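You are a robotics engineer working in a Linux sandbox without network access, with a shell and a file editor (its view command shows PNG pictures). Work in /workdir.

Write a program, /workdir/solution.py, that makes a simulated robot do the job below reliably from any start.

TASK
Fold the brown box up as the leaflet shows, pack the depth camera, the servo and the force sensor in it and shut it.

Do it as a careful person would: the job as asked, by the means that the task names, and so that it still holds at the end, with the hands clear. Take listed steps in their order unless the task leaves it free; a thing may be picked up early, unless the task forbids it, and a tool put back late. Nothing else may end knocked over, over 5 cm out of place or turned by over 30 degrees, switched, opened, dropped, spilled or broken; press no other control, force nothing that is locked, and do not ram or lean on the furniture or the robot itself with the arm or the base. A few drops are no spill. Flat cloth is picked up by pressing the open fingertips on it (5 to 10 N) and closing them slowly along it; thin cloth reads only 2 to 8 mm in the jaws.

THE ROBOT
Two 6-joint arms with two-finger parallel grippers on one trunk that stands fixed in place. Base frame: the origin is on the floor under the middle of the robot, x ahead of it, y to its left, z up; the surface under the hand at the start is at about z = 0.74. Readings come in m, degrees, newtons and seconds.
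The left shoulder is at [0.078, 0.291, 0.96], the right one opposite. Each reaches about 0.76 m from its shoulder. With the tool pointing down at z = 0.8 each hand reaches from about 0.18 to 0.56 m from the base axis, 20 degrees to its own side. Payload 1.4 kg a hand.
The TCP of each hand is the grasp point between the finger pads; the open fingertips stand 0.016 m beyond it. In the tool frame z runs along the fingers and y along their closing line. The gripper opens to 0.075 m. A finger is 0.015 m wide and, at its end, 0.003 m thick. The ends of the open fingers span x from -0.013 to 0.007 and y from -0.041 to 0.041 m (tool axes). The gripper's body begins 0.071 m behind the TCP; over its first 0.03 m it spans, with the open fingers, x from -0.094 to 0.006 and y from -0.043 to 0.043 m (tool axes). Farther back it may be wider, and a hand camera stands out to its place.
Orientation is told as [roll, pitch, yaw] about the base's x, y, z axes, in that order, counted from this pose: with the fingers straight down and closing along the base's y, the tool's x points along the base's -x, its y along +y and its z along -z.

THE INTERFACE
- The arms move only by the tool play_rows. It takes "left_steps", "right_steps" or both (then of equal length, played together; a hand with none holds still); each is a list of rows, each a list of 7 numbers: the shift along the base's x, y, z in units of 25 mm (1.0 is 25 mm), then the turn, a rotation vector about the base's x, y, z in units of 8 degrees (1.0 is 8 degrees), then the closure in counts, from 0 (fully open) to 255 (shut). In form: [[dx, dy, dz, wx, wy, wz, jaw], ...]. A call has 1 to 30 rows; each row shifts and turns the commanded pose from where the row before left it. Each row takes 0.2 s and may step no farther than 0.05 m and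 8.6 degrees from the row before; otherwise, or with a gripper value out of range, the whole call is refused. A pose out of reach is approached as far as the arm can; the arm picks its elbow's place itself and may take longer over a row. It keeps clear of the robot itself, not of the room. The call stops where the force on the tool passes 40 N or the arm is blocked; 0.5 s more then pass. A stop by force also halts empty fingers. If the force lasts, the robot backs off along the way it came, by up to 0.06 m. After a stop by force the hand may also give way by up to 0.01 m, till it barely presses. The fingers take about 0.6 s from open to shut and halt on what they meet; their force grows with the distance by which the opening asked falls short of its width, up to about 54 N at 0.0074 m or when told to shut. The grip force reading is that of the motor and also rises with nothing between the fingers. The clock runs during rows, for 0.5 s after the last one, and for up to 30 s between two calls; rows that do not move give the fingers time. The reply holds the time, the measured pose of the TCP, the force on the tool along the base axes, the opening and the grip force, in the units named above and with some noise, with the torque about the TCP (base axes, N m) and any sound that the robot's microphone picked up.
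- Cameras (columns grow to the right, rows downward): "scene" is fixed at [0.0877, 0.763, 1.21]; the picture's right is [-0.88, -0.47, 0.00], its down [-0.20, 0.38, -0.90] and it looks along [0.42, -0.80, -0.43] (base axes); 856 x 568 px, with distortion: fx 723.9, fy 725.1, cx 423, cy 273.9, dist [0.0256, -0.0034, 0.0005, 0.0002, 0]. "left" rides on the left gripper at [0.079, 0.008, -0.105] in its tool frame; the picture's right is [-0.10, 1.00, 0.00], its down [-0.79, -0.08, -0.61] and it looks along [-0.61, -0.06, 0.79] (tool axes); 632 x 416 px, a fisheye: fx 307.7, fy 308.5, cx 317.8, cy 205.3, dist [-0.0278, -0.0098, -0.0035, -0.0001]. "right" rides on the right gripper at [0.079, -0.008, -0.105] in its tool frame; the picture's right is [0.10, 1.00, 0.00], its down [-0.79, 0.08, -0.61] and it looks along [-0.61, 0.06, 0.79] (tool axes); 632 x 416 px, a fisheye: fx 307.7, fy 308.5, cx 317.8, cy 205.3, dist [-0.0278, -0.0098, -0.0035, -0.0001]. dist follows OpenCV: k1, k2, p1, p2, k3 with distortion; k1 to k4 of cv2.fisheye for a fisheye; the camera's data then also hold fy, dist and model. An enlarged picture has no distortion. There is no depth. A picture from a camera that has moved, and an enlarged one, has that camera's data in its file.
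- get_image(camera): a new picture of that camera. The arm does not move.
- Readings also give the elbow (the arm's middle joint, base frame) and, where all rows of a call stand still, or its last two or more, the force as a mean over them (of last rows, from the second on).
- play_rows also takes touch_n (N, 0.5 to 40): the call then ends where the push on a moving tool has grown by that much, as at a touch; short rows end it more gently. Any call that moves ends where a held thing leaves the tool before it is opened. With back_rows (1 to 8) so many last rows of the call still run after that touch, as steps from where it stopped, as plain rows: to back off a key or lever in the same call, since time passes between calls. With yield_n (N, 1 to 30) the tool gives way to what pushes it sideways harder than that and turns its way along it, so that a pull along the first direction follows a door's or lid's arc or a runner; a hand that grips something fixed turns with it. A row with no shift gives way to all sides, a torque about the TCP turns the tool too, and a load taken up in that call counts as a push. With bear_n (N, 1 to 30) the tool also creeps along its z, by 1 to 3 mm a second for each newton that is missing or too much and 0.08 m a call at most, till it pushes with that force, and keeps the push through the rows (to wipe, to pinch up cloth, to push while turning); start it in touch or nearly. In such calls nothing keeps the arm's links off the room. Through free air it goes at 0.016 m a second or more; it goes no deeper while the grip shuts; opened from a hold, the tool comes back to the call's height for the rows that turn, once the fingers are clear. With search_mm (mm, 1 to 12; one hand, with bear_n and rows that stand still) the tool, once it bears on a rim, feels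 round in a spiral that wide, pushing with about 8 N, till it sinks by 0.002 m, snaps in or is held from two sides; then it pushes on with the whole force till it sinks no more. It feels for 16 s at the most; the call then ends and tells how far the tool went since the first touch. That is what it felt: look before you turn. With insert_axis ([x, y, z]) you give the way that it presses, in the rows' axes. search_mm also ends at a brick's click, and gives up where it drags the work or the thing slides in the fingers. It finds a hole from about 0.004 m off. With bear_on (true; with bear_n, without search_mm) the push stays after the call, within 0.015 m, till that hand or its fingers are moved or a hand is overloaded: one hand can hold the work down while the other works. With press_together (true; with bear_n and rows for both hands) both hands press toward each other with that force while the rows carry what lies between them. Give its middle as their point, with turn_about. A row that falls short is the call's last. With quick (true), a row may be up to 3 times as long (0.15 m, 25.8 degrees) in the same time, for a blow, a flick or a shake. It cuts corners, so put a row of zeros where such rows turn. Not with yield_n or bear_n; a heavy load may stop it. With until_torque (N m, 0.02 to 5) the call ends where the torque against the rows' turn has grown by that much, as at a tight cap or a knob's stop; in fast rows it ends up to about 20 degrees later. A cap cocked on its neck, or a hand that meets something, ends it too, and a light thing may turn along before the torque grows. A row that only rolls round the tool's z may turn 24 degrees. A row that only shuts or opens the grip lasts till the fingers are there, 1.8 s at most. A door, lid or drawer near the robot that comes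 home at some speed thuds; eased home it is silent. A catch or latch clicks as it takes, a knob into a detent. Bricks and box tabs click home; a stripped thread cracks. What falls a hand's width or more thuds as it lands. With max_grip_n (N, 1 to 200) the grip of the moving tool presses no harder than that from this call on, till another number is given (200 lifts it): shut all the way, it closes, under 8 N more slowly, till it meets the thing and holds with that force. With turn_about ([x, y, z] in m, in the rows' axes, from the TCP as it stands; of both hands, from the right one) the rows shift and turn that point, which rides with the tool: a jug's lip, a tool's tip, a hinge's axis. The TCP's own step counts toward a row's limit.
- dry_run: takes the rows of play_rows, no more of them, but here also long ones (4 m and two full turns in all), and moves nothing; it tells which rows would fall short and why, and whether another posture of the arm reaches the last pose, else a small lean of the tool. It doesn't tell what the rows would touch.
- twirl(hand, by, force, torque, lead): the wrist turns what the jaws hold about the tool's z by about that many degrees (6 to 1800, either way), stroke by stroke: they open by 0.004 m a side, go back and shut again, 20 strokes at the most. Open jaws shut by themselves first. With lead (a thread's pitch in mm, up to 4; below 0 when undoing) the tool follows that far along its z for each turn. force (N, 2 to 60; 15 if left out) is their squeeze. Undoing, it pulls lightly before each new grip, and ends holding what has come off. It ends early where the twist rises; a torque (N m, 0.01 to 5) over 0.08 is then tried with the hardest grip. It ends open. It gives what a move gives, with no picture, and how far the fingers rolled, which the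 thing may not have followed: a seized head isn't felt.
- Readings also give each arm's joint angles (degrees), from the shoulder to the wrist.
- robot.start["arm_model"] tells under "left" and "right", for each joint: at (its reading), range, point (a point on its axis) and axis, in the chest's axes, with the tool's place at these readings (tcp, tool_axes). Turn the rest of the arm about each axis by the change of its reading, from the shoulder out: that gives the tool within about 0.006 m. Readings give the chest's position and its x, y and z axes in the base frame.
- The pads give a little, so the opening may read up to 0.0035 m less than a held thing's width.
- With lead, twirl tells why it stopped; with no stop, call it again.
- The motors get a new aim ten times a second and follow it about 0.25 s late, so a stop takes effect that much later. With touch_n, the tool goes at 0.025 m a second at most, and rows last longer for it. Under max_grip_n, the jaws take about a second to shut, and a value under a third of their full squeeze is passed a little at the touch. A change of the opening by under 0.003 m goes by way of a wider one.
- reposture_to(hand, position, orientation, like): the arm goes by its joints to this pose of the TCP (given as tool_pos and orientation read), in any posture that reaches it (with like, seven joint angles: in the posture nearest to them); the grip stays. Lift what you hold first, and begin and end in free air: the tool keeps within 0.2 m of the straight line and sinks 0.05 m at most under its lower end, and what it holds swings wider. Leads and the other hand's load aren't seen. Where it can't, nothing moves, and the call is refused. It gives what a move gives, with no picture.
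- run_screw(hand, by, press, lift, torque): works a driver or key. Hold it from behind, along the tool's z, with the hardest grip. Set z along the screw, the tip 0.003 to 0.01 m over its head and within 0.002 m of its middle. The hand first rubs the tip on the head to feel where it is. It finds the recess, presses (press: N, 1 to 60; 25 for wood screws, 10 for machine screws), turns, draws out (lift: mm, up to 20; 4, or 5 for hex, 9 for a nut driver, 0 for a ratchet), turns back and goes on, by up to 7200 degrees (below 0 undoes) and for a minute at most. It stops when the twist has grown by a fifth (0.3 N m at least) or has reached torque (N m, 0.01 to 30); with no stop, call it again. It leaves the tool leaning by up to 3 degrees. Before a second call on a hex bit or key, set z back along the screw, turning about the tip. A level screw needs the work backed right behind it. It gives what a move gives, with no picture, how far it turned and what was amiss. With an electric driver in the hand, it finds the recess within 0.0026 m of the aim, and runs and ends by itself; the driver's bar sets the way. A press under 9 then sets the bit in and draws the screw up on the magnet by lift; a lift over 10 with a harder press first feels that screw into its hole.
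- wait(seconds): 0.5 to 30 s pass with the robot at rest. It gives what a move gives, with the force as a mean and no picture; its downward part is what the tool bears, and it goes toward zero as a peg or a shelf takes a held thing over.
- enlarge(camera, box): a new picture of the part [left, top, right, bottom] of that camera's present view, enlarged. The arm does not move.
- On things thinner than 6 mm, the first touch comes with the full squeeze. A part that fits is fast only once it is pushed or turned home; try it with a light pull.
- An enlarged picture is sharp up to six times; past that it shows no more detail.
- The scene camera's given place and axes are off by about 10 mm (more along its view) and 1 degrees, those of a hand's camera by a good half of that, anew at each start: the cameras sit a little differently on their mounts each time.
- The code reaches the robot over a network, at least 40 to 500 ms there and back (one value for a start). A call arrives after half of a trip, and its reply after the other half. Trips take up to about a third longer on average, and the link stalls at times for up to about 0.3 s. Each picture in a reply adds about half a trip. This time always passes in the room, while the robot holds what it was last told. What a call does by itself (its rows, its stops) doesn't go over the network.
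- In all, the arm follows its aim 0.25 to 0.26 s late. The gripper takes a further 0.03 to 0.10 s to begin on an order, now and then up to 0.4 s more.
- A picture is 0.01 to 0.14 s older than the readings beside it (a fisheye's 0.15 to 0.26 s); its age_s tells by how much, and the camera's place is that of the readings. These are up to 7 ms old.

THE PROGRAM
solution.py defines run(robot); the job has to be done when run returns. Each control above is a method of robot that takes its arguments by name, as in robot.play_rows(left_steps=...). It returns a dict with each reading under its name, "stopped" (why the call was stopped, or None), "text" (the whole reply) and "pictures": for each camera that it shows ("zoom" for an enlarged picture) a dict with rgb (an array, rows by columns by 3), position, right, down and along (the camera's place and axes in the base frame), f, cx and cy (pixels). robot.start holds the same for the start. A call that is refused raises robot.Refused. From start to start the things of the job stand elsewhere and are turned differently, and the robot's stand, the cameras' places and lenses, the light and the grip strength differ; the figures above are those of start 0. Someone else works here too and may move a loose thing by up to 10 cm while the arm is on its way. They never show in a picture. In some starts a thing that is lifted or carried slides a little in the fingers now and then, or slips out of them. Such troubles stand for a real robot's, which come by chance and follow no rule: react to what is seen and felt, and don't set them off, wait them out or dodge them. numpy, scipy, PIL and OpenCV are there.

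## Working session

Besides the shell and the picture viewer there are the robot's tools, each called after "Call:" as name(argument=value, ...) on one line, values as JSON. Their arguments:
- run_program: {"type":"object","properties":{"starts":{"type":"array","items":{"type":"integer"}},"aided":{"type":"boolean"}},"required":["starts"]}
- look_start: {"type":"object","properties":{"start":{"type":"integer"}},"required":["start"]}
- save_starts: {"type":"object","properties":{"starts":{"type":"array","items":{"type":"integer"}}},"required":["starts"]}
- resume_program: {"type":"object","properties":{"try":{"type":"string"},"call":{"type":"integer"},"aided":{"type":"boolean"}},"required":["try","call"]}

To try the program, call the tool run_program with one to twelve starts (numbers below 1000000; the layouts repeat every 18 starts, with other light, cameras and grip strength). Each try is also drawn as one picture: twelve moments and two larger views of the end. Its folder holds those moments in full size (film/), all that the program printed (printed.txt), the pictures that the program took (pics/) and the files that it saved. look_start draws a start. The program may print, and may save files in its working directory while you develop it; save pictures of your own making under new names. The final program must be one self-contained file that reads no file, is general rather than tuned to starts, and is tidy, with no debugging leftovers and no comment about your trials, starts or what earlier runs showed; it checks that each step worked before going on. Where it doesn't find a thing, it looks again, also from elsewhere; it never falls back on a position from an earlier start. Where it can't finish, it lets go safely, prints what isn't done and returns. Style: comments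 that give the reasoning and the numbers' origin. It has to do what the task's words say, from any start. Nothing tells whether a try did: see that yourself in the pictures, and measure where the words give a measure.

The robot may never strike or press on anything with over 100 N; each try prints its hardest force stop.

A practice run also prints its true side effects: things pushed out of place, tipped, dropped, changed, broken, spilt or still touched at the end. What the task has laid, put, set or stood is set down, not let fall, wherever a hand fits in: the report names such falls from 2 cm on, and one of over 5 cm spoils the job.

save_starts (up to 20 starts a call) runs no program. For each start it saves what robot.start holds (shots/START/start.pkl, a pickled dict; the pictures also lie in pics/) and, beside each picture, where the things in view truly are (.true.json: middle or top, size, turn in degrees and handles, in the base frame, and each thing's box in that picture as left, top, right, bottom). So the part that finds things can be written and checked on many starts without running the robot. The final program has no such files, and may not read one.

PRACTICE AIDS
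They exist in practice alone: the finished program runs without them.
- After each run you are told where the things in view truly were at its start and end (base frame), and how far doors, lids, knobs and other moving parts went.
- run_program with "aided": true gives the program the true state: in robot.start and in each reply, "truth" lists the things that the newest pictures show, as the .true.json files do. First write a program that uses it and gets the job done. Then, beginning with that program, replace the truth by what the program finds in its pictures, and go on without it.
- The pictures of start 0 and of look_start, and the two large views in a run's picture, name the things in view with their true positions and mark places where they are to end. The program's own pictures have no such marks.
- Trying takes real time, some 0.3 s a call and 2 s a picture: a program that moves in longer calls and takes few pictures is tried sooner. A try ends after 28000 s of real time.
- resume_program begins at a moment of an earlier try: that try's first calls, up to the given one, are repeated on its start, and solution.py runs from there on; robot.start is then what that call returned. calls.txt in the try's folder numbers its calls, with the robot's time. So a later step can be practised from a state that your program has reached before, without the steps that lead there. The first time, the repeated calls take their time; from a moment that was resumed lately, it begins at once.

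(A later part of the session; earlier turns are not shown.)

Call:
run_program(starts=[25,26,27,28,29,31,33,34], aided=true)

```text
start 25: the program ran to its end; ended at 580 s after 363 calls; force stops 1, the hardest at 40 N; side effects: none; picture: runs/067_start25/film.png
truly, at the start (base frame, m): brown box middle [0.424, 0.095, 0.741], turned -169.0 degrees; depth camera middle [0.313, -0.358, 0.75], turned -71.0 degrees; brown box inside top [0.424, 0.094, 0.743], turned -169.0 degrees; servo middle [0.23, 0.261, 0.75], turned 149.0 degrees; force sensor middle [0.318, 0.269, 0.749], turned -122.0 degrees; brown box right back ear middle [0.329, -0.015, 0.741], turned to 0.0 degrees (shut 90.0, open 0.0); brown box right lid wing middle [0.355, -0.102, 0.741], turned to 0.0 degrees (shut 90.0, open 0.0); brown box right side middle [0.312, 0.074, 0.741], turned to 0.0 degrees (shut 90.0, open 0.0); brown box back wall middle [0.441, 0.005, 0.741], turned to -0.0 degrees (shut 90.0, open 0.0); brown box lid middle [0.457, -0.08, 0.741], turned to -0.0 degrees (shut 90.0, open 0.0); brown box right front ear middle [0.295, 0.167, 0.741], turned to -0.0 degrees (shut 90.0, open 0.0); brown box inner wall middle [0.398, 0.236, 0.741], turned to 0.0 degrees (shut 90.0, open 0.0); brown box wall top middle [0.402, 0.211, 0.741], turned to -0.0 degrees (shut 90.0, open 0.0); brown box front wall middle [0.407, 0.186, 0.741], turned to -0.0 degrees (shut 90.0, open 0.0); brown box lid flap middle [0.472, -0.161, 0.741], turned to 0.0 degrees (shut 90.0, open 0.0); brown box left front ear middle [0.519, 0.209, 0.741], turned to -0.0 degrees (shut 90.0, open 0.0)
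truly, at the end (base frame, m): brown box middle [0.406, 0.072, 0.742], turned 175.0 degrees; depth camera middle [0.313, -0.358, 0.75], turned -71.0 degrees; brown box inside top [0.405, 0.07, 0.743], turned 175.0 degrees; servo middle [0.23, 0.261, 0.75], turned 149.0 degrees; force sensor middle [0.317, 0.318, 0.749], turned -122.0 degrees; brown box lid middle [0.389, -0.106, 0.741], turned to 0.0 degrees (shut 90.0, open 0.0); brown box right lid wing middle [0.291, -0.099, 0.754], turned to 47.1 degrees (shut 90.0, open 0.0); brown box lid flap middle [0.381, -0.187, 0.742], turned to 0.6 degrees (shut 90.0, open 0.0); brown box right back ear middle [0.302, -0.01, 0.764], turned to -0.1 degrees (shut 90.0, open 0.0); brown box back wall middle [0.397, -0.02, 0.742], turned to -0.0 degrees (shut 90.0, open 0.0); brown box left lid wing middle [0.492, -0.118, 0.742], turned to 0.3 degrees (shut 90.0, open 0.0); brown box left back ear middle [0.496, -0.028, 0.762], turned to 0.2 degrees (shut 90.0, open 0.0); brown box right side middle [0.311, 0.081, 0.764], turned to 80.2 degrees (shut 90.0, open 0.0); brown box left side middle [0.505, 0.062, 0.763], turned to 68.7 degrees (shut 90.0, open 0.0); brown box front wall middle [0.414, 0.163, 0.741], turned to 0.0 degrees (shut 90.0, open 0.0); brown box right front ear middle [0.32, 0.174, 0.764], turned to -0.2 degrees (shut 90.0, open 0.0)
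truly, parts that move: brown box right back ear turns from 90 (shut) to 0 (open) degrees: 0 at the start, -9.7 to 0 on the way, -0.1 at the end; brown box right lid wing turns from 90 (shut) to 0 (open) degrees: 0 at the start, 0 to 82.9 on the way, 47.1 at the end; brown box right side turns from 90 (shut) to 0 (open) degrees: 0 at the start, 0 to 140.7 on the way, 80.2 at the end; brown box back wall turns from 90 (shut) to 0 (open) degrees: -0 at the start, -0.1 to 0.2 on the way, -0 at the end; brown box lid turns from 90 (shut) to 0 (open) degrees: -0 at the start, -0.2 to 0.1 on the way, 0 at the end; brown box right front ear turns from 90 (shut) to 0 (open) degrees: -0 at the start, -9.4 to 0.1 on the way, -0.2 at the end; brown box inner wall turns from 90 (shut) to 0 (open) degrees: 0 at the start, 0 to 0 on the way, -0 at the end; brown box wall top turns from 90 (shut) to 0 (open) degrees: -0 at the start, -0 to 0.5 on the way, 0.3 at the end

start 26: the program ran to its end; ended at 588 s after 318 calls; force stops 0; side effects: none; picture: runs/067_start26/film.png
truly, at the start (base frame, m): brown box middle [0.519, 0.061, 0.741], turned -154.0 degrees; depth camera middle [0.641, -0.317, 0.75], turned 135.0 degrees; brown box inside top [0.52, 0.059, 0.743], turned -154.0 degrees; servo middle [0.43, 0.274, 0.75], turned -47.0 degrees; force sensor middle [0.315, 0.235, 0.749], turned 98.0 degrees; brown box right front ear middle [0.375, 0.095, 0.741], turned to -0.0 degrees (shut 90.0, open 0.0); brown box inner wall middle [0.456, 0.189, 0.741], turned to 0.0 degrees (shut 90.0, open 0.0); brown box wall top middle [0.467, 0.166, 0.741], turned to -0.0 degrees (shut 90.0, open 0.0); brown box right back ear middle [0.457, -0.071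, 0.741], turned to 0.0 degrees (shut 90.0, open 0.0); brown box front wall middle [0.479, 0.143, 0.741], turned to -0.0 degrees (shut 90.0, open 0.0); brown box right side middle [0.416, 0.01, 0.741], turned to 0.0 degrees (shut 90.0, open 0.0); brown box right lid wing middle [0.505, -0.148, 0.741], turned to 0.0 degrees (shut 90.0, open 0.0); brown box left front ear middle [0.58, 0.196, 0.741], turned to -0.0 degrees (shut 90.0, open 0.0); brown box back wall middle [0.559, -0.022, 0.741], turned to -0.0 degrees (shut 90.0, open 0.0); brown box lid middle [0.597, -0.099, 0.741], turned to -0.0 degrees (shut 90.0, open 0.0); brown box left side middle [0.622, 0.111, 0.741], turned to 0.0 degrees (shut 90.0, open 0.0)
truly, at the end (base frame, m): brown box middle [0.451, 0.117, 0.742], turned -171.0 degrees; depth camera middle [0.641, -0.317, 0.75], turned 135.0 degrees; brown box inside top [0.451, 0.115, 0.743], turned -171.0 degrees; servo middle [0.427, 0.381, 0.75], turned -45.0 degrees; force sensor middle [0.286, 0.34, 0.749], turned 98.0 degrees; brown box lid middle [0.479, -0.059, 0.741], turned to 0.0 degrees (shut 90.0, open 0.0); brown box lid flap middle [0.492, -0.14, 0.742], turned to 0.7 degrees (shut 90.0, open 0.0); brown box right lid wing middle [0.387, -0.077, 0.757], turned to 68.3 degrees (shut 90.0, open 0.0); brown box back wall middle [0.465, 0.026, 0.742], turned to -0.0 degrees (shut 90.0, open 0.0); brown box left lid wing middle [0.582, -0.045, 0.742], turned to 0.8 degrees (shut 90.0, open 0.0); brown box right back ear middle [0.371, 0.012, 0.763], turned to -0.5 degrees (shut 90.0, open 0.0); brown box left back ear middle [0.562, 0.042, 0.763], turned to -0.8 degrees (shut 90.0, open 0.0); brown box right side middle [0.356, 0.102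, 0.764], turned to 79.3 degrees (shut 90.0, open 0.0); brown box left side middle [0.547, 0.132, 0.763], turned to 74.1 degrees (shut 90.0, open 0.0); brown box front wall middle [0.436, 0.208, 0.741], turned to -0.0 degrees (shut 90.0, open 0.0); brown box right front ear middle [0.341, 0.195, 0.764], turned to -0.6 degrees (shut 90.0, open 0.0)
truly, parts that move: brown box right front ear turns from 90 (shut) to 0 (open) degrees: -0 at the start, -6.7 to 0.1 on the way, -0.6 at the end; brown box inner wall turns from 90 (shut) to 0 (open) degrees: 0 at the start, 0 to 0 on the way, -0 at the end; brown box wall top turns from 90 (shut) to 0 (open) degrees: -0 at the start, -0 to 0.8 on the way, 0.5 at the end; brown box right back ear turns from 90 (shut) to 0 (open) degrees: 0 at the start, -6.8 to 0 on the way, -0.5 at the end; brown box front wall turns from 90 (shut) to 0 (open) degrees: -0 at the start, -0.1 to 0.1 on the way, -0 at the end; brown box right side turns from 90 (shut) to 0 (open) degrees: 0 at the start, 0 to 139.3 on the way, 79.3 at the end; brown box right lid wing turns from 90 (shut) to 0 (open) degrees: 0 at the start, 0 to 117.7 on the way, 68.3 at the end; brown box left front ear turns from 90 (shut) to 0 (open) degrees: -0 at the start, -4 to 0.4 on the way, -0.9 at the end

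start 27: the program ran to its end; ended at 760 s after 402 calls; force stops 0; side effects: none; picture: runs/067_start27/film.png
truly, at the start (base frame, m): brown box middle [0.448, 0.078, 0.741], turned 157.0 degrees; depth camera middle [0.549, -0.3, 0.75], turned 81.0 degrees; brown box inside top [0.448, 0.076, 0.743], turned 157.0 degrees; servo middle [0.317, 0.255, 0.75], turned -45.0 degrees; force sensor middle [0.551, 0.241, 0.749], turned 119.0 degrees; brown box right lid wing middle [0.283, -0.049, 0.741], turned to 0.0 degrees (shut 90.0, open 0.0); brown box right back ear middle [0.308, 0.037, 0.741], turned to 0.0 degrees (shut 90.0, open 0.0); brown box lid middle [0.38, -0.087, 0.741], turned to 0.0 degrees (shut 90.0, open 0.0); brown box lid flap middle [0.348, -0.163, 0.741], turned to 0.0 degrees (shut 90.0, open 0.0); brown box back wall middle [0.413, -0.007, 0.741], turned to -0.0 degrees (shut 90.0, open 0.0); brown box right side middle [0.343, 0.122, 0.741], turned to 0.0 degrees (shut 90.0, open 0.0); brown box right front ear middle [0.379, 0.209, 0.741], turned to -0.0 degrees (shut 90.0, open 0.0); brown box left lid wing middle [0.474, -0.129, 0.741], turned to 0.0 degrees (shut 90.0, open 0.0); brown box left back ear middle [0.518, -0.05, 0.741], turned to 0.0 degrees (shut 90.0, open 0.0); brown box front wall middle [0.484, 0.162, 0.741], turned to -0.0 degrees (shut 90.0, open 0.0); brown box wall top middle [0.494, 0.186, 0.741], turned to -0.0 degrees (shut 90.0, open 0.0)
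truly, at the end (base frame, m): brown box middle [0.444, 0.061, 0.742], turned 176.0 degrees; depth camera middle [0.549, -0.3, 0.75], turned 81.0 degrees; brown box inside top [0.444, 0.06, 0.743], turned 176.0 degrees; servo middle [0.307, 0.315, 0.75], turned -45.0 degrees; force sensor middle [0.487, 0.314, 0.749], turned 158.0 degrees; brown box right front ear middle [0.352, 0.163, 0.763], turned to 0.1 degrees (shut 90.0, open 0.0); brown box lid flap middle [0.424, -0.198, 0.742], turned to 0.5 degrees (shut 90.0, open 0.0); brown box wall top middle [0.453, 0.179, 0.742], turned to 0.6 degrees (shut 90.0, open 0.0); brown box front wall middle [0.451, 0.153, 0.742], turned to 0.2 degrees (shut 90.0, open 0.0); brown box inner wall middle [0.455, 0.204, 0.742], turned to -0.0 degrees (shut 90.0, open 0.0); brown box lid middle [0.431, -0.116, 0.742], turned to 0.0 degrees (shut 90.0, open 0.0); brown box right side middle [0.345, 0.069, 0.763], turned to 69.2 degrees (shut 90.0, open 0.0); brown box right lid wing middle [0.327, -0.111, 0.742], turned to 0.3 degrees (shut 90.0, open 0.0); brown box left lid wing middle [0.533, -0.127, 0.748], turned to 23.6 degrees (shut 90.0, open 0.0); brown box left front ear middle [0.562, 0.147, 0.754], turned to 0.2 degrees (shut 90.0, open 0.0); brown box right back ear middle [0.338, -0.022, 0.762], turned to 0.0 degrees (shut 90.0, open 0.0)
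truly, parts that move: brown box right lid wing turns from 90 (shut) to 0 (open) degrees: 0 at the start, 0 to 0.3 on the way, 0.3 at the end; brown box right back ear turns from 90 (shut) to 0 (open) degrees: 0 at the start, 0 to 0 on the way, 0 at the end; brown box lid turns from 90 (shut) to 0 (open) degrees: 0 at the start, -0.3 to 0.1 on the way, 0 at the end; brown box lid flap turns from 90 (shut) to 0 (open) degrees: 0 at the start, 0 to 0.5 on the way, 0.5 at the end; brown box back wall turns from 90 (shut) to 0 (open) degrees: -0 at the start, -0.2 to 0.4 on the way, -0 at the end; brown box right side turns from 90 (shut) to 0 (open) degrees: 0 at the start, 0 to 124.8 on the way, 69.2 at the end; brown box right front ear turns from 90 (shut) to 0 (open) degrees: -0 at the start, -0 to 0.1 on the way, 0.1 at the end; brown box left lid wing turns from 90 (shut) to 0 (open) degrees: 0 at the start, 0 to 54.4 on the way, 23.6 at the end

start 28: the program ran to its end; ended at 707 s after 396 calls; force stops 1, the hardest at 43 N; side effects: none; picture: runs/067_start28/film.png
truly, at the start (base frame, m): brown box middle [0.493, 0.011, 0.741], turned 176.0 degrees; depth camera middle [0.416, -0.321, 0.75], turned 99.0 degrees; brown box inside top [0.493, 0.009, 0.743], turned 176.0 degrees; servo middle [0.582, 0.249, 0.75], turned 117.0 degrees; force sensor middle [0.451, 0.274, 0.749], turned -155.0 degrees; brown box right front ear middle [0.386, 0.113, 0.741], turned to -0.0 degrees (shut 90.0, open 0.0); brown box right back ear middle [0.373, -0.072, 0.741], turned to 0.0 degrees (shut 90.0, open 0.0); brown box inner wall middle [0.503, 0.154, 0.741], turned to 0.0 degrees (shut 90.0, open 0.0); brown box wall top middle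 [0.501, 0.128, 0.741], turned to -0.0 degrees (shut 90.0, open 0.0); brown box right side middle [0.379, 0.019, 0.741], turned to 0.0 degrees (shut 90.0, open 0.0); brown box right lid wing middle [0.376, -0.162, 0.741], turned to 0.0 degrees (shut 90.0, open 0.0); brown box front wall middle [0.499, 0.102, 0.741], turned to -0.0 degrees (shut 90.0, open 0.0); brown box back wall middle [0.486, -0.081, 0.741], turned to -0.0 degrees (shut 90.0, open 0.0); brown box lid middle [0.48, -0.167, 0.741], turned to -0.0 degrees (shut 90.0, open 0.0); brown box left front ear middle [0.613, 0.097, 0.741], turned to -0.0 degrees (shut 90.0, open 0.0); brown box lid flap middle [0.474, -0.249, 0.741], turned to 0.0 degrees (shut 90.0, open 0.0)
truly, at the end (base frame, m): brown box middle [0.448, 0.052, 0.742], turned 177.0 degrees; depth camera middle [0.416, -0.321, 0.75], turned 99.0 degrees; brown box inside top [0.448, 0.05, 0.743], turned 177.0 degrees; servo middle [0.582, 0.249, 0.75], turned 117.0 degrees; force sensor middle [0.485, 0.325, 0.749], turned -151.0 degrees; brown box lid middle [0.437, -0.126, 0.741], turned to 0.0 degrees (shut 90.0, open 0.0); brown box right lid wing middle [0.336, -0.123, 0.751], turned to 35.3 degrees (shut 90.0, open 0.0); brown box lid flap middle [0.432, -0.208, 0.742], turned to 0.5 degrees (shut 90.0, open 0.0); brown box back wall middle [0.442, -0.04, 0.742], turned to -0.0 degrees (shut 90.0, open 0.0); brown box right back ear middle [0.331, -0.033, 0.751], turned to -0.0 degrees (shut 90.0, open 0.0); brown box left lid wing middle [0.541, -0.135, 0.742], turned to 0.4 degrees (shut 90.0, open 0.0); brown box left back ear middle [0.545, -0.045, 0.761], turned to -1.0 degrees (shut 90.0, open 0.0); brown box right side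 middle [0.336, 0.058, 0.751], turned to 24.6 degrees (shut 90.0, open 0.0); brown box left side middle [0.55, 0.046, 0.761], turned to 61.8 degrees (shut 90.0, open 0.0); brown box front wall middle [0.453, 0.143, 0.742], turned to -0.0 degrees (shut 90.0, open 0.0); brown box right front ear middle [0.342, 0.152, 0.751], turned to 0.0 degrees (shut 90.0, open 0.0)
truly, parts that move: brown box right front ear turns from 90 (shut) to 0 (open) degrees: -0 at the start, -0 to 0.1 on the way, 0 at the end; brown box right back ear turns from 90 (shut) to 0 (open) degrees: 0 at the start, 0 to 0 on the way, -0 at the end; brown box inner wall turns from 90 (shut) to 0 (open) degrees: 0 at the start, 0 to 0 on the way, -0 at the end; brown box wall top turns from 90 (shut) to 0 (open) degrees: -0 at the start, -0 to 1.1 on the way, 0.7 at the end; brown box right side turns from 90 (shut) to 0 (open) degrees: 0 at the start, 0 to 58.4 on the way, 24.6 at the end; brown box right lid wing turns from 90 (shut) to 0 (open) degrees: 0 at the start, 0 to 64.5 on the way, 35.3 at the end; brown box front wall turns from 90 (shut) to 0 (open) degrees: -0 at the start, -0.1 to 0.4 on the way, -0 at the end; brown box back wall turns from 90 (shut) to 0 (open) degrees: -0 at the start, -0.2 to 0.2 on the way, -0 at the end

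start 29: the program ran to its end; ended at 571 s after 318 calls; force stops 0; side effects: none; picture: runs/067_start29/film.png
truly, at the start (base frame, m): brown box middle [0.453, -0.004, 0.741], turned -24.0 degrees; depth camera middle [0.295, -0.354, 0.75], turned -50.0 degrees; brown box inside top [0.453, -0.002, 0.743], turned -24.0 degrees; servo middle [0.266, 0.202, 0.75], turned 32.0 degrees; force sensor middle [0.45, 0.329, 0.749], turned -95.0 degrees; brown box left back ear middle [0.385, 0.126, 0.741], turned to 0.0 degrees (shut 90.0, open 0.0); brown box left lid wing middle [0.43, 0.204, 0.741], turned to 0.0 degrees (shut 90.0, open 0.0); brown box left side middle [0.348, 0.042, 0.741], turned to 0.0 degrees (shut 90.0, open 0.0); brown box left front ear middle [0.31, -0.044, 0.741], turned to -0.0 degrees (shut 90.0, open 0.0); brown box inner wall middle [0.395, -0.135, 0.741], turned to 0.0 degrees (shut 90.0, open 0.0); brown box back wall middle [0.489, 0.081, 0.741], turned to -0.0 degrees (shut 90.0, open 0.0); brown box lid middle [0.524, 0.16, 0.741], turned to -0.0 degrees (shut 90.0, open 0.0); brown box wall top middle [0.406, -0.111, 0.741], turned to -0.0 degrees (shut 90.0, open 0.0); brown box front wall middle [0.416, -0.088, 0.741], turned to -0.0 degrees (shut 90.0, open 0.0); brown box lid flap middle [0.557, 0.235, 0.741], turned to 0.0 degrees (shut 90.0, open 0.0); brown box right front ear middle [0.52, -0.136, 0.741], turned to -0.0 degrees (shut 90.0, open 0.0)
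truly, at the end (base frame, m): brown box middle [0.444, -0.085, 0.742], turned 1.0 degrees; depth camera middle [0.295, -0.354, 0.75], turned -50.0 degrees; brown box inside top [0.444, -0.083, 0.743], turned 1.0 degrees; servo middle [0.284, 0.261, 0.75], turned 32.0 degrees; force sensor middle [0.45, 0.329, 0.749], turned -95.0 degrees; brown box right lid wing middle [0.531, 0.098, 0.758], turned to 79.1 degrees (shut 90.0, open 0.0); brown box lid middle [0.44, 0.093, 0.742], turned to -0.0 degrees (shut 90.0, open 0.0); brown box lid flap middle [0.439, 0.175, 0.742], turned to 0.7 degrees (shut 90.0, open 0.0); brown box back wall middle [0.442, 0.007, 0.742], turned to 0.0 degrees (shut 90.0, open 0.0); brown box right back ear middle [0.554, 0.008, 0.75], turned to -0.0 degrees (shut 90.0, open 0.0); brown box left lid wing middle [0.337, 0.094, 0.742], turned to 0.4 degrees (shut 90.0, open 0.0); brown box left back ear middle [0.346, 0.004, 0.764], turned to -0.7 degrees (shut 90.0, open 0.0); brown box right side middle [0.556, -0.083, 0.75], turned to 23.3 degrees (shut 90.0, open 0.0); brown box left side middle [0.348, -0.087, 0.764], turned to 80.1 degrees (shut 90.0, open 0.0); brown box front wall middle [0.445, -0.177, 0.742], turned to -0.0 degrees (shut 90.0, open 0.0); leaflet middle [0.729, -0.096, 0.873], turned -97.0 degrees
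truly, parts that move: brown box left back ear turns from 90 (shut) to 0 (open) degrees: 0 at the start, -8.2 to 0.4 on the way, -0.7 at the end; brown box left lid wing turns from 90 (shut) to 0 (open) degrees: 0 at the start, 0 to 0.4 on the way, 0.4 at the end; brown box left side turns from 90 (shut) to 0 (open) degrees: 0 at the start, 0 to 139.6 on the way, 80.1 at the end; brown box left front ear turns from 90 (shut) to 0 (open) degrees: -0 at the start, -7 to 0.1 on the way, -0.6 at the end; brown box inner wall turns from 90 (shut) to 0 (open) degrees: 0 at the start, 0 to 0 on the way, -0 at the end; brown box back wall turns from 90 (shut) to 0 (open) degrees: -0 at the start, -0.2 to 0.5 on the way, 0 at the end; brown box lid turns from 90 (shut) to 0 (open) degrees: -0 at the start, -0.2 to 0.2 on the way, -0 at the end; brown box wall top turns from 90 (shut) to 0 (open) degrees: -0 at the start, -0 to 0.6 on the way, 0.4 at the end

start 31: the program ran to its end; ended at 533 s after 342 calls; force stops 3, the hardest at 40 N; side effects: none; picture: runs/067_start31/film.png
truly, at the start (base frame, m): brown box middle [0.408, -0.126, 0.741], turned 169.0 degrees; depth camera middle [0.255, -0.418, 0.75], turned 14.0 degrees; brown box inside top [0.407, -0.127, 0.743], turned 169.0 degrees; servo middle [0.341, 0.161, 0.75], turned 70.0 degrees; force sensor middle [0.22, 0.08, 0.749], turned -134.0 degrees; brown box lid middle [0.373, -0.3, 0.741], turned to -0.0 degrees (shut 90.0, open 0.0); brown box right front ear middle [0.314, -0.011, 0.741], turned to -0.0 degrees (shut 90.0, open 0.0); brown box right lid wing middle [0.271, -0.283, 0.741], turned to 0.0 degrees (shut 90.0, open 0.0); brown box lid flap middle [0.357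, -0.381, 0.741], turned to 0.0 degrees (shut 90.0, open 0.0); brown box back wall middle [0.39, -0.216, 0.741], turned to -0.0 degrees (shut 90.0, open 0.0); brown box right side middle [0.296, -0.103, 0.741], turned to 0.0 degrees (shut 90.0, open 0.0); brown box right back ear middle [0.278, -0.193, 0.741], turned to 0.0 degrees (shut 90.0, open 0.0); brown box left lid wing middle [0.474, -0.323, 0.741], turned to 0.0 degrees (shut 90.0, open 0.0); brown box front wall middle [0.425, -0.035, 0.741], turned to -0.0 degrees (shut 90.0, open 0.0); brown box wall top middle [0.43, -0.01, 0.741], turned to -0.0 degrees (shut 90.0, open 0.0); brown box inner wall middle [0.435, 0.015, 0.741], turned to 0.0 degrees (shut 90.0, open 0.0)
truly, at the end (base frame, m): brown box middle [0.436, 0.18, 0.766], turned -157.0 degrees; depth camera middle [0.255, -0.418, 0.75], turned 14.0 degrees; brown box inside top [0.436, 0.178, 0.767], turned -157.0 degrees; servo middle [0.275, 0.303, 0.75], turned 68.0 degrees; force sensor middle [0.381, 0.321, 0.749], turned -134.0 degrees; brown box left side middle [0.518, 0.215, 0.81], turned to 77.1 degrees (shut 90.0, open 0.0); brown box left front ear middle [0.482, 0.302, 0.808], turned to -0.8 degrees (shut 90.0, open 0.0); brown box front wall middle [0.401, 0.265, 0.765], turned to 0.3 degrees (shut 90.0, open 0.0); brown box left back ear middle [0.553, 0.131, 0.811], turned to -0.8 degrees (shut 90.0, open 0.0); brown box wall top middle [0.391, 0.289, 0.764], turned to 0.4 degrees (shut 90.0, open 0.0); brown box right lid wing middle [0.412, -0.026, 0.746], turned to 0.6 degrees (shut 90.0, open 0.0); brown box right side middle [0.334, 0.138, 0.751], turned to 29.6 degrees (shut 90.0, open 0.0); brown box back wall middle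 [0.471, 0.095, 0.768], turned to 0.5 degrees (shut 90.0, open 0.0); brown box lid flap middle [0.535, -0.061, 0.773], turned to 0.5 degrees (shut 90.0, open 0.0); brown box inner wall middle [0.381, 0.312, 0.764], turned to 0.1 degrees (shut 90.0, open 0.0); brown box right front ear middle [0.298, 0.225, 0.75], turned to 0.0 degrees (shut 90.0, open 0.0)
truly, parts that move: brown box lid turns from 90 (shut) to 0 (open) degrees: -0 at the start, -0.1 to 0.2 on the way, -0 at the end; brown box right front ear turns from 90 (shut) to 0 (open) degrees: -0 at the start, -0 to 0.1 on the way, 0 at the end; brown box right lid wing turns from 90 (shut) to 0 (open) degrees: 0 at the start, 0 to 0.7 on the way, 0.6 at the end; brown box lid flap turns from 90 (shut) to 0 (open) degrees: 0 at the start, 0 to 0.5 on the way, 0.5 at the end; brown box back wall turns from 90 (shut) to 0 (open) degrees: -0 at the start, -0.2 to 0.5 on the way, 0.5 at the end; brown box right side turns from 90 (shut) to 0 (open) degrees: 0 at the start, 0 to 58.3 on the way, 29.6 at the end; brown box right back ear turns from 90 (shut) to 0 (open) degrees: 0 at the start, 0 to 0.2 on the way, 0.2 at the end; brown box left lid wing turns from 90 (shut) to 0 (open) degrees: 0 at the start, 0 to 0.7 on the way, 0.7 at the end

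start 33: the program ran to its end; ended at 502 s after 336 calls; force stops 0; side effects: none; picture: runs/067_start33/film.png
truly, at the start (base frame, m): brown box middle [0.471, 0.121, 0.741], turned 149.0 degrees; depth camera middle [0.448, -0.325, 0.75], turned 0.0 degrees; brown box inside top [0.471, 0.12, 0.743], turned 149.0 degrees; servo middle [0.664, 0.267, 0.75], turned -82.0 degrees; force sensor middle [0.397, 0.31, 0.749], turned -55.0 degrees; brown box right lid wing middle [0.289, 0.02, 0.741], turned to 0.0 degrees (shut 90.0, open 0.0); brown box lid flap middle [0.337, -0.102, 0.741], turned to 0.0 degrees (shut 90.0, open 0.0); brown box lid middle [0.379, -0.032, 0.741], turned to -0.0 degrees (shut 90.0, open 0.0); brown box right back ear middle [0.327, 0.102, 0.741], turned to 0.0 degrees (shut 90.0, open 0.0); brown box back wall middle [0.424, 0.043, 0.741], turned to -0.0 degrees (shut 90.0, open 0.0); brown box right side middle [0.374, 0.18, 0.741], turned to 0.0 degrees (shut 90.0, open 0.0); brown box left lid wing middle [0.467, -0.087, 0.741], turned to 0.0 degrees (shut 90.0, open 0.0); brown box right front ear middle [0.422, 0.261, 0.741], turned to -0.0 degrees (shut 90.0, open 0.0); brown box left back ear middle [0.522, -0.016, 0.741], turned to 0.0 degrees (shut 90.0, open 0.0); brown box front wall middle [0.519, 0.2, 0.741], turned to -0.0 degrees (shut 90.0, open 0.0); brown box wall top middle [0.532, 0.222, 0.741], turned to -0.0 degrees (shut 90.0, open 0.0)
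truly, at the end (base frame, m): brown box middle [0.383, 0.076, 0.742], turned 176.0 degrees; depth camera middle [0.448, -0.325, 0.75], turned 0.0 degrees; brown box inside top [0.383, 0.074, 0.743], turned 176.0 degrees; servo middle [0.664, 0.267, 0.75], turned -82.0 degrees; force sensor middle [0.461, 0.386, 0.749], turned -54.0 degrees; brown box lid middle [0.37, -0.102, 0.741], turned to 0.1 degrees (shut 90.0, open 0.0); brown box right lid wing middle [0.27, -0.097, 0.753], turned to 41.4 degrees (shut 90.0, open 0.0); brown box lid flap middle [0.364, -0.183, 0.742], turned to 0.9 degrees (shut 90.0, open 0.0); brown box back wall middle [0.377, -0.015, 0.742], turned to -0.1 degrees (shut 90.0, open 0.0); brown box right back ear middle [0.278, -0.007, 0.763], turned to 0.0 degrees (shut 90.0, open 0.0); brown box left lid wing middle [0.473, -0.112, 0.742], turned to 0.4 degrees (shut 90.0, open 0.0); brown box left back ear middle [0.474, -0.022, 0.763], turned to -0.7 degrees (shut 90.0, open 0.0); brown box right side middle [0.284, 0.084, 0.763], turned to 69.9 degrees (shut 90.0, open 0.0); brown box left side middle [0.481, 0.069, 0.763], turned to 74.4 degrees (shut 90.0, open 0.0); brown box front wall middle [0.39, 0.168, 0.742], turned to 0.1 degrees (shut 90.0, open 0.0); brown box right front ear middle [0.292, 0.178, 0.763], turned to 0.1 degrees (shut 90.0, open 0.0)
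truly, parts that move: brown box right lid wing turns from 90 (shut) to 0 (open) degrees: 0 at the start, 0 to 75 on the way, 41.4 at the end; brown box lid flap turns from 90 (shut) to 0 (open) degrees: 0 at the start, 0 to 0.9 on the way, 0.9 at the end; brown box lid turns from 90 (shut) to 0 (open) degrees: -0 at the start, -0.2 to 0.2 on the way, 0.1 at the end; brown box right back ear turns from 90 (shut) to 0 (open) degrees: 0 at the start, 0 to 0 on the way, 0 at the end; brown box back wall turns from 90 (shut) to 0 (open) degrees: -0 at the start, -0.3 to 0.2 on the way, -0.1 at the end; brown box right side turns from 90 (shut) to 0 (open) degrees: 0 at the start, 0 to 127.8 on the way, 69.9 at the end; brown box left lid wing turns from 90 (shut) to 0 (open) degrees: 0 at the start, 0 to 0.6 on the way, 0.4 at the end; brown box right front ear turns from 90 (shut) to 0 (open) degrees: -0 at the start, -0 to 0.3 on the way, 0.1 at the end

start 34: the program ran to its end; ended at 609 s after 391 calls; force stops 1, the hardest at 40 N; side effects: none; picture: runs/067_start34/film.png
truly, at the start (base frame, m): brown box middle [0.427, -0.07, 0.741], turned -154.0 degrees; depth camera middle [0.444, -0.382, 0.75], turned 73.0 degrees; brown box inside top [0.427, -0.071, 0.743], turned -154.0 degrees; servo middle [0.357, 0.274, 0.75], turned 71.0 degrees; force sensor middle [0.479, 0.184, 0.749], turned -102.0 degrees; brown box right side middle [0.324, -0.119, 0.741], turned to 0.0 degrees (shut 90.0, open 0.0); brown box right back ear middle [0.364, -0.201, 0.741], turned to 0.0 degrees (shut 90.0, open 0.0); brown box inner wall middle [0.365, 0.059, 0.741], turned to 0.0 degrees (shut 90.0, open 0.0); brown box right front ear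 middle [0.283, -0.034, 0.741], turned to -0.0 degrees (shut 90.0, open 0.0); brown box wall top middle [0.376, 0.037, 0.741], turned to -0.0 degrees (shut 90.0, open 0.0); brown box front wall middle [0.387, 0.013, 0.741], turned to -0.0 degrees (shut 90.0, open 0.0); brown box back wall middle [0.466, -0.152, 0.741], turned to -0.0 degrees (shut 90.0, open 0.0); brown box right lid wing middle [0.412, -0.278, 0.741], turned to 0.0 degrees (shut 90.0, open 0.0); brown box left front ear middle [0.488, 0.065, 0.741], turned to -0.0 degrees (shut 90.0, open 0.0); brown box lid middle [0.504, -0.23, 0.741], turned to -0.0 degrees (shut 90.0, open 0.0); brown box left side middle [0.53, -0.02, 0.741], turned to 0.0 degrees (shut 90.0, open 0.0)
truly, at the end (base frame, m): brown box middle [0.416, 0.075, 0.742], turned 176.0 degrees; depth camera middle [0.444, -0.382, 0.75], turned 73.0 degrees; brown box inside top [0.416, 0.074, 0.743], turned 176.0 degrees; servo middle [0.351, 0.325, 0.75], turned 70.0 degrees; force sensor middle [0.475, 0.323, 0.749], turned -102.0 degrees; brown box lid middle [0.405, -0.103, 0.741], turned to 0.1 degrees (shut 90.0, open 0.0); brown box right lid wing middle [0.313, -0.099, 0.758], turned to 73.3 degrees (shut 90.0, open 0.0); brown box lid flap middle [0.399, -0.184, 0.742], turned to 0.5 degrees (shut 90.0, open 0.0); brown box back wall middle [0.41, -0.016, 0.742], turned to -0.1 degrees (shut 90.0, open 0.0); brown box right back ear middle [0.312, -0.009, 0.763], turned to -0.0 degrees (shut 90.0, open 0.0); brown box left lid wing middle [0.508, -0.112, 0.742], turned to 0.6 degrees (shut 90.0, open 0.0); brown box left back ear middle [0.521, -0.023, 0.753], turned to -0.0 degrees (shut 90.0, open 0.0); brown box right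 side middle [0.318, 0.082, 0.763], turned to 72.0 degrees (shut 90.0, open 0.0); brown box left side middle [0.527, 0.068, 0.753], turned to 30.1 degrees (shut 90.0, open 0.0); brown box front wall middle [0.422, 0.167, 0.741], turned to 0.0 degrees (shut 90.0, open 0.0); brown box right front ear middle [0.324, 0.176, 0.763], turned to -0.3 degrees (shut 90.0, open 0.0)
truly, parts that move: brown box right side turns from 90 (shut) to 0 (open) degrees: 0 at the start, 0 to 133 on the way, 72 at the end; brown box right back ear turns from 90 (shut) to 0 (open) degrees: 0 at the start, 0 to 0 on the way, -0 at the end; brown box inner wall turns from 90 (shut) to 0 (open) degrees: 0 at the start, 0 to 0 on the way, -0 at the end; brown box right front ear turns from 90 (shut) to 0 (open) degrees: -0 at the start, -0.3 to 0.1 on the way, -0.3 at the end; brown box wall top turns from 90 (shut) to 0 (open) degrees: -0 at the start, -0 to 1.4 on the way, 0.7 at the end; brown box front wall turns from 90 (shut) to 0 (open) degrees: -0 at the start, -0.1 to 0.3 on the way, 0 at the end; brown box back wall turns from 90 (shut) to 0 (open) degrees: -0 at the start, -0.3 to 0.2 on the way, -0.1 at the end; brown box right lid wing turns from 90 (shut) to 0 (open) degrees: 0 at the start, 0 to 124.7 on the way, 73.3 at the end
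```

```bash
cd /workdir && ./bt '067*' | sed 's/BITE //; s/75\/0(-[0-9])//; s/74\/0(-[0-9])//; s/([0-9]*)//g' | cut -c1-170
```

```text
== 067_start25
119 [side 1] l[-1 0 45 38]: 49/4 47/13 47/18 47/18 46/16>5 46/15>11 46/14>17 46/12>22 45/10>28 45/7>34 44/6>39 41/0>14 41/0
172 [side 1] l[-1 10 45 44]: 47/0 44/0 42/9 41/14 41/15 41/15>18 41/15>25 41/14>31 40/23>38 40/11>44 40/11>50 40/10>56 40/9>62 40/10
218 [side 1] l[-1 20 0 50]: 44/2 40/1 38/6 36/10 36/10 36/10>37 36/10>45 36/10>52 36/9>60 36/6>66 36/6>74 35/4>80 35/3>87 2/30>140 2/30>-9
268 [side -1] l[1 0 -45 50]: 49/4 45/9 44/9>6 44/14>13 43/13>20 42/12>26 41/11>33 STOP 29/0>10 10/0
308 [side -1] l[1 0 -45 50]: 49/6 44/15 44/14>16 44/15>24 42/15>31 41/16>38 41/15>45 41/16>51 37/15>59 33/13>68 32/15
360 [side -1] l[1 0 -45 50]: 45/4 2/24>81 2/23>90 2/24>97 2/24>103 3/26>109 3/23>114 4/23>119 6/25>123 10/26>125 9/31 7/28>128
413 [wing 1] r[1 0 0 38]: 41/3 40/10 37/14 35/18 35/18 35/16>6 35/16>12 34/15>17 34/14>22 34/13>28 34/12>32 33/11>38 33/20>43 33/20
470 [wing 1] r[1 10 -18 44]: 40/0 36/5 34/10 33/32 33/32 33/30>24 32/28>31 33/16>37 32/15>44 32/14>50 32/12>56 31/12>62 31/10>69 18/31>82 18/31
523 [wing 1] r[1 20 0 50]: STOP 40/2 42/1
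546 [wing 1] r[1 10 -18 44]: 32/2 29/2>45 26/3>50 23/2 23/3 22/0>58 22/0
== 067_start26
201 [side 1] l[-1 0 45 38]: 49/6 46/13 46/12>5 46/11>11 45/10>17 44/9>23 42/17>27 42/17>32 42/15>37 41/15>42 41/15
258 [side 1] l[-1 20 0 50]: 46/2 44/4 42/17 42/18>23 42/17>31 41/18>39 40/17>46 38/18>53 36/18>61 32/15>70 27/18>81 2/39>138 3/38>-7
313 [side -1] l[1 0 -45 50]: 48/0 46/3 43/8 41/10 41/10 41/10>5 41/10>12 41/9>19 41/9>26 41/9>33 41/9>39 41/8>45 41/9>52 41/9
363 [side -1] l[1 0 -45 50]: 46/5 43/2 41/8 39/13 39/12 38/12>28 38/12>36 38/11>43 38/12>50 38/11>56 38/8>63 37/14>70 38/7>77 2/33>137 2/33>-4
417 [wing 1] r[-1 -10 0 32]: 40/2 38/7 37/10 36/15>5 36/12>10 36/11>15 35/11>20 35/10>25 34/12>28 34/11>33 33/10>37 33/10
479 [wing 1] r[-1 -20 0 32]: 41/8 34/17 34/17>21 34/16>26 34/17>31 33/17>37 32/17>42 32/17>46 32/17>50 31/16>55 22/28>64 19/30>68
533 [wing 1] r[-1 -10 -18 32]: 36/6 2/26>82 2/25>89 2/26>94 2/26>98 2/26>102 2/26>106 2/25>109 3/25>113 3/26>117 3/35 2/34
== 067_start27
163 [side 1] l[-1 0 45 32]: 48/2 47/8 46/13 46/12>4 46/11>9 45/10>14 45/14>19 45/13>23 44/10>28 8/0>6 0/0
221 [side 1] l[-1 0 45 38]: 49/5 46/11 45/10>11 45/16>18 45/14>23 44/12>29 42/14>33 42/15>38 41/14>43 41/13>48 41/13
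275 [side 1] l[-1 10 0 38]: 47/3 40/19 40/18>26 39/19>32 39/17>38 39/18>44 36/18>51 31/18>59 26/19>70 16/18>88 2/29>124 2/33
325 [side -1] l[-1 0 -45 50]: 49/5 46/4 45/15 42/10 42/10 42/10>6 39/0>0 39/0
366 [side -1] l[-1 0 -45 50]: 48/4 46/2 43/7 41/10 41/10 41/10>6 41/10>13 41/10>20 41/10>27 38/0>4 38/0
409 [side -1] l[-1 0 -45 50]: 49/6 43/15 43/14>12 42/13>20 42/12>26 42/10>34 41/16>41 42/15>48 41/10>54 38/12>61 38/11
462 [side -1] r[-1 30 45 50]: 43/1 40/4>32 38/7 35/21 35/21 35/16>40 35/15>48 34/10>56 STOP 35/2>58 34/3>34
542 [wing -1] r[-1 0 18 50]: 40/5 39/15 39/14>7 38/12>15 38/10>23 34/14>29 34/12>34 34/12>41 34/11>48 32/14>54 32/12
612 [wing -1] r[-1 10 18 50]:
649 [wing -1] r[-1 10 18 50]:
703 [wing -1] r[-1 10 18 50]:
== 067_start28
168 [side 1] l[-1 0 45 38]: 50/13 49/16 49/17 49/15>6 49/14>12 48/12>17 48/10>24 48/8>30 47/6>36 46/3>41 44/0>17 44/0
226 [side 1] l[-1 20 0 44]: 48/1 44/0 43/10 42/33 42/33 41/30>23 40/11>31 40/12>37 40/12>43 40/11>49 40/10>55 STOP 37/0>28 37/0
277 [side 1] l[-1 30 0 50]: 46/1 43/2 41/10 40/16 40/17 40/16>28 39/15>37 39/13>45 39/12>52 38/11>58 STOP 37/0>28 37/0
327 [side 1] l[-1 30 0 50]: 45/1 42/1 41/12 STOP 38/14>24 38/12
364 [side -1] l[-1 0 -45 50]: 48/5 43/9 43/15>5 43/14>11 43/13>18 STOP 46/0>5 42/0
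413 [side -1] l[-1 0 -45 50]: 48/0 46/3 42/12 42/12>9 42/12>17 42/11>24 42/11>31 42/16>38 42/15>44 41/12>52 41/10>58 41/10
469 [side -1] l[-1 -10 -45 50]: 45/6 38/20 38/22>34 38/20>42 37/18>49 36/18>56 32/19>66 28/19>76 25/20>86 STOP 3/9>136 3/19
522 [wing 1] r[-1 0 -18 38]: 41/5 40/9 37/17 37/16 37/15>6 36/14>12 36/13>18 36/11>23 36/10>29 35/8>35 35/5>40 33/0>17 33/0
577 [wing 1] r[-1 0 -18 44]: 42/5 38/10 36/13 31/7>16 31/7 31/7>21 31/6>27 31/6>34 31/7>40 31/7>46 31/6>52 31/6>58 31/6>64 31/7
631 [wing 1] r[1 0 -18 38]: 36/4 33/6>37 29/6>43 28/6>47 28/6 27/1>55 27/1
670 [wing 1] r[1 0 -18 38]: 35/1 32/2 29/5>41 26/6>44 26/5 25/2>51 25/0>58 25/0
== 067_start29
154 [side 1] r[-1 20 45 50]: 48/0 45/2 43/6 41/14 41/14>5 41/14>12 41/14>19 41/14>26 41/14>33 41/14>40 41/11>46 41/11>53 41/11
215 [side 1] r[-1 30 45 50]: 45/2 42/2 STOP 39/3 39/4
249 [side 1]
283 [side 1]
327 [side -1] r[-1 0 -45 38]: 48/3 46/6 44/14 42/17 42/16 42/16>5 42/16>11 42/16>16 42/22>21 42/23>27 42/22>32 42/21>37 42/21>42 42/20
396 [side -1] l[-1 30 45 50]: 47/5 44/4 41/8 40/17 40/17 40/17>25 40/17>34 40/17>41 40/16>48 39/14>55 38/10>62 38/9>68 38/8>75 2/34>139 2/33>-7
457 [wing 1] l[1 0 -18 50]: 40/3 39/14 38/13 38/12>7 38/10>16 38/15>24 37/12>31 33/16>36 33/16>42 33/16>48 33/14>55 32/13
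513 [wing 1] l[-1 0 -18 50]: 38/2 35/1 33/8 31/17 31/17>30 31/17>38 31/17>46 31/17>52 31/18>59 30/17>66 30/17>73 28/16>82 3/7>141 2/35
== 067_start31
188 [side 1] l[-1 0 45 32]: 48/4 46/12 46/12>4 46/10>9 45/9>14 44/14>19 44/12>24 44/10>29 44/9>33 41/16>35 41/15
242 [side 1] l[-1 30 0 44]: STOP 49/2 50/0
267 [side 1] l[-1 10 45 38]: 48/1 45/1 42/11 42/16 41/17>18 41/16>24 41/18>30 41/16>36 40/16>41 40/17>46 40/17>52 38/16>57 37/16
316 [side 1] l[-1 30 0 50]: STOP 44/3 45/1 STOP
365 [side -1] l[-1 0 -45 50]: 48/1 45/1 44/7 42/14 42/14 42/14>6 42/14>14 42/23>21 42/23>28 42/22>35 42/22>41 36/0>22 42/0>18
421 [side -1] l[-1 0 -45 50]: 47/2 45/6 42/10 39/8 39/8 39/7>22 39/7>30 39/7>38 39/7>45 39/7>51 39/5>57 39/4>63 STOP 38/0(-0)>28 38/0
465 [side -1] l[1 0 -45 50]: 46/2 43/7 41/12 39/12 39/12 39/12>29 38/11>36 38/11>43 38/11>50 38/10>56 38/10>63 38/15>70 37/11>78 STOP 3/33>137 2/31>-4
== 067_start33
114 [side 1] l[-1 0 45 38]: 49/10 49/19 49/19 48/18>6 48/16>12 48/15>18 47/13>25 47/10>30 46/7>36 46/5>42 46/2>48 46/2
161 [side 1] l[-1 10 0 38]: 45/2 44/11 42/10 38/20 38/20 38/19>30 38/18>36 38/18>42 38/16>47 38/15>52 37/12>59 37/11>64 37/10>69 18/22>89 2/32>128
207 [side -1] l[-1 0 -45 50]: 49/4 47/16 47/15>7 47/13>15 46/11>23 45/10>31 6/0>10 0/15
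249 [side -1] l[-1 0 -45 50]: 48/0 45/1 43/8 42/16 43/15>16 42/17>24 42/15>31 41/14>38 41/15>45 41/14>51 37/14>58 33/15>66 33/14
299 [side -1] l[-1 0 -45 50]: 45/2 42/5 38/23 38/21>34 37/19>42 35/18>51 30/20>62 24/21>74 19/18>88 4/15>125 2/26>136 3/34 2/34
347 [wing 1] r[1 0 -18 44]: 41/7 40/20 40/20 40/19>7 40/17>15 39/15>21 38/12>28 38/10>35 38/7>42 36/0>19 36/0
390 [wing 1] r[1 20 0 50]: 39/0 38/13 36/14 33/18>18 33/18 33/17>24 33/17>32 33/17>40 33/15>47 32/14>54 32/11>61 31/8>68 31/8>75 31/8
436 [wing 1] r[1 20 0 50]: 34/1 31/2>39 28/2>44 25/3>48 25/2 25/0>58 25/0
469 [wing 1] r[1 20 0 50]: 32/1 30/10 27/2>50 23/3>54 23/3 23/0>62 23/1
== 067_start34
179 [side 1] l[-1 0 45 38]: 49/5 49/15 49/13>5 48/13>12 48/11>18 47/13>24 47/11>30 41/18>32 41/17>37 41/17>42 41/16
234 [side 1] l[-1 20 0 44]: 47/1 44/2 44/14 41/17 40/17>25 40/17>32 40/18>38 40/17>45 39/16>52 37/16>59 34/17>67 30/16>76 25/22>81 2/33>133
282 [side -1] l[-1 0 -45 50]: 49/2 46/10 STOP 43/0 43/0
314 [side -1] l[-1 0 -45 50]: 49/6 46/4 45/16 45/16 45/15>6 45/13>14 44/12>22 44/9>29 44/8>36 41/0>15 41/0
356 [side -1] l[-1 0 -45 50]: 48/2 45/3 44/12 40/10 40/10 40/9>19 40/10>27 40/10>34 40/10>41 40/10>47 40/10>54 40/9>61 40/8>67 40/8
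404 [side -1] l[-1 0 -45 50]: 43/5 39/4 37/9 34/11>34 34/11 34/10>42 34/9>49 34/9>56 34/9>63 34/8>70 STOP 33/2 33/1
449 [wing 1] r[1 0 0 32]: 42/13 41/12 41/12>5 41/11>11 41/9>16 41/15>22 40/14>27 40/11>33 34/6>35 34/10>38 34/9
503 [wing 1] r[1 30 0 44]: 40/10 39/17 38/17>22 36/15>30 33/17>37 33/17>43 32/16>49 32/17>55 30/15>62 27/16>70 27/16
556 [wing 1] r[1 10 -18 38]: 36/0 33/4>34 27/17>46 15/3>73 2/25>96 2/26>102 2/26>107 2/25>112 2/26>116 3/26>120 4/26>123 3/34 3/31
```

```bash
cd /workdir && grep -E "TEXT|TROUBLE" runs/067*/log.txt | sed 's/runs.067_start//; s/.log.txt//; s/(the readings.*//' | cut -c1-210; V=1 FROM=495 TO=540 ./lg 067_start31 24 150; tail -12 /tmp/r3c.out
```

```text
25: 296 TEXT stopped in row 4 (left hand): the held thing left the tool; the commanded pose is now the measured one []
25: 536 TEXT stopped in row 3 (right hand): the force on the tool passed its limit at 40 N 
27: 508 TEXT stopped in row 4 (right hand): the held thing left the tool; the commanded pose is now the measured one []
27: 509 TROUBLE OutOfReach('the right arm cannot reach its place')
27: 618 TROUBLE Trouble('the box is not as it was expected')
27: 672 TROUBLE Trouble('the box is not as it was expected')
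27: 727 TROUBLE Trouble('the box is not as it was expected')
28: 264 TEXT stopped in row 4 (left hand): the held thing left the tool; the commanded pose is now the measured one []
28: 315 TEXT stopped in row 4 (left hand): the held thing left the tool; the commanded pose is now the measured one []
28: 352 TEXT stopped in row 3 (left hand): the held thing left the tool; the commanded pose is now the measured one []
28: 399 TEXT stopped in row 4 (left hand): the force on the tool passed its limit at 43 N 
28: 509 TEXT stopped in row 4 (left hand): the held thing left the tool; the commanded pose is now the measured one []
29: 239 TEXT stopped in row 3 (right hand): the held thing left the tool; the commanded pose is now the measured one []
29: 249 TROUBLE OutOfReach('no posture reaches the work')
29: 283 TROUBLE OutOfReach('no posture reaches the work')
31:  80 TEXT stopped in row 2 (left hand): the force on the tool changed by as much as was asked; the commanded pose now lies on the row's line, as far along as the tool got []
31: 143 TEXT stopped in row 4 (right hand): the force on the tool passed its limit at 40 N 
31: 257 TEXT stopped in row 9 (left hand): the force on the tool passed its limit at 40 N 
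31: 332 TEXT stopped in row 9 (left hand): the force on the tool passed its limit at 40 N 
31: 336 TEXT None [left hand out of reach, approached as far as the arm can: row 2 (row 2: the arm would meet the robot's body; short by 0.007 m and 0.0 degrees)]
31: 336 TROUBLE Trouble('the left arm was held up on its way')
31: 454 TEXT stopped in row 2 (left hand): the held thing left the tool; the commanded pose is now the measured one []
31: 499 TEXT stopped in row 1 (left hand): the held thing left the tool; the commanded pose is now the measured one []
31: 503 TROUBLE OutOfReach('the left arm cannot reach its place')
31: 532 TROUBLE recover Trouble('the box does not look as it should') [look_round]
34: 304 TEXT stopped in row 3 (left hand): the force on the tool passed its limit at 40 N 
34: 439 TEXT stopped in row 4 (left hand): the held thing left the tool; the commanded pose is now the measured one []
067_start31/log.txt
 496    . bite l [-109 -43 13] [-6 4 20] g 37.7 15 s-=70
 497    . bite l [-113 -35 15] [-6 4 19] g 36.9 11 s-=78
 499 TEXT stopped in row 1 (left hand): the held thing left the tool; the commanded pose is now the measured one []
 499   resync left play [8.7 3.7 12.9] 5.9
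 499    . bite l [-114 -19 9] [-4 3 14] g 2.7 33 s-=137 fe-=-2 be-=-1
 503    . bite l [0] [0 0 24] g 2.4 31 fe-=-4 be-=-4
 503 TROUBLE OutOfReach('the left arm cannot reach its place')
 503 RECOVER
 505    . let_go l [-116 -19 11] [-2 2 1] g 17.4 1 s-=122 fe-=-1 be-=-1
 506    . ease_off l [-117 -18 39] [2 -2 -3] g 17.4 1 s-=106
 510    . travel l [78 -366 221] [-0 -0 -2] g 17.5 0 s-=77
 513    . tour l [40 -173 263] [-3 1 -3] g 75 0 r [113 303 261] [-5 -2 -2] g 75 0 
 518    . tour l [18 -199 242] [3 -1 1] g 75 0 r [102 334 242] [3 0 1] g 75 0 
 524    . tour l [-37 -159 242] [-5 2 -3] g 75 0 r [35 312 242] [-5 -2 -2] g 75 0 
 531    . tour l [-29 -101 223] [-5 2 -2] g 75 0 r [14 170 220] [2 1 -1] g 75 0 
 532   look 54 L 49/106,138/213,81/179,129/234,16/21,51/164,79/232,109/279 FAIL [440 171 202] [4 -9 -1]  s+=19/30! s-=68/77!
 532 TROUBLE recover Trouble('the box does not look as it should') [look_round]
 532 EXC lay the blank straight Trouble('the box does not look as it should') [run:2220 experiment:2289 recover:2066 look_round:1161]
 [-26.  44.  19.  33.]
 [-29.  38.  11.  31.]]
 1 fr  33  41  48 | to  34  41  49 | in   3  12  21 | along  11  16  21 | off  12  16  21 | Me   0   0   0 | trail out  70  80  91 up  14  25  33 | ear  84  87  88
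 2 fr  39  47  53 | to  37  45  53 | in   4  14  23 | along  16  22  29 | off   3   4   5 | Me   0   0   0 | trail out  55  59  63 up  29  33  38 | ear  84  87  88
 3 fr  53  65  74 | to  49  58  68 | in   8  19  31 | along  14  20  30 | off   2   2   2 | Me   0   0   0 | trail out  27  30  34 up  23  26  29 | ear  84  87  88
 4 fr  63  74  86 | to  48  58  69 | in   8  19  31 | along  15  27  30 | off   2   2   2 | Me   0   0   0 | trail out  10  14  18 up  29  33  36 | ear  84  87  92
 5 fr  79  85  90 | to  40  47  56 | in   5  14  24 | along  21  23  25 | off   2   2   3 | Me   0   0  38 | trail out   1   4   8 up  32  35  39 | ear  85  89  96
 6 fr  78  86  91 | to  52  60  68 | in  11  21  32 | along  25  28  30 | off   2   2   2 | Me   0   0  54 | trail out   3   6  10 up  33  36  39 | ear  85  90  99
 7 fr  76  84  91 | to  64  72  82 | in  16  28  42 | along  23  24  26 | off   1   2   2 | Me   0   0  31 | trail out   1   5  11 up  32  36  40 | ear  84  90 100
 8 fr  76  84  91 | to  72  82  93 | in  18  31  47 | along  23  24  26 | off   1   2   2 | Me   0   0  16 | trail out   1   6  10 up  31  34  39 | ear  84  90  99
 9 fr  85  88  92 | to  87 100 113 | in  21  38  54 | along  26  31  35 | off   1   2   2 | Me   0   0  60 | trail out   2   4   7 up  19  23  28 | ear  88  90  93
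ok 1.0 cost 0.11249989815057511 Me [ 0. 78.] F [ 9. 13.]
```

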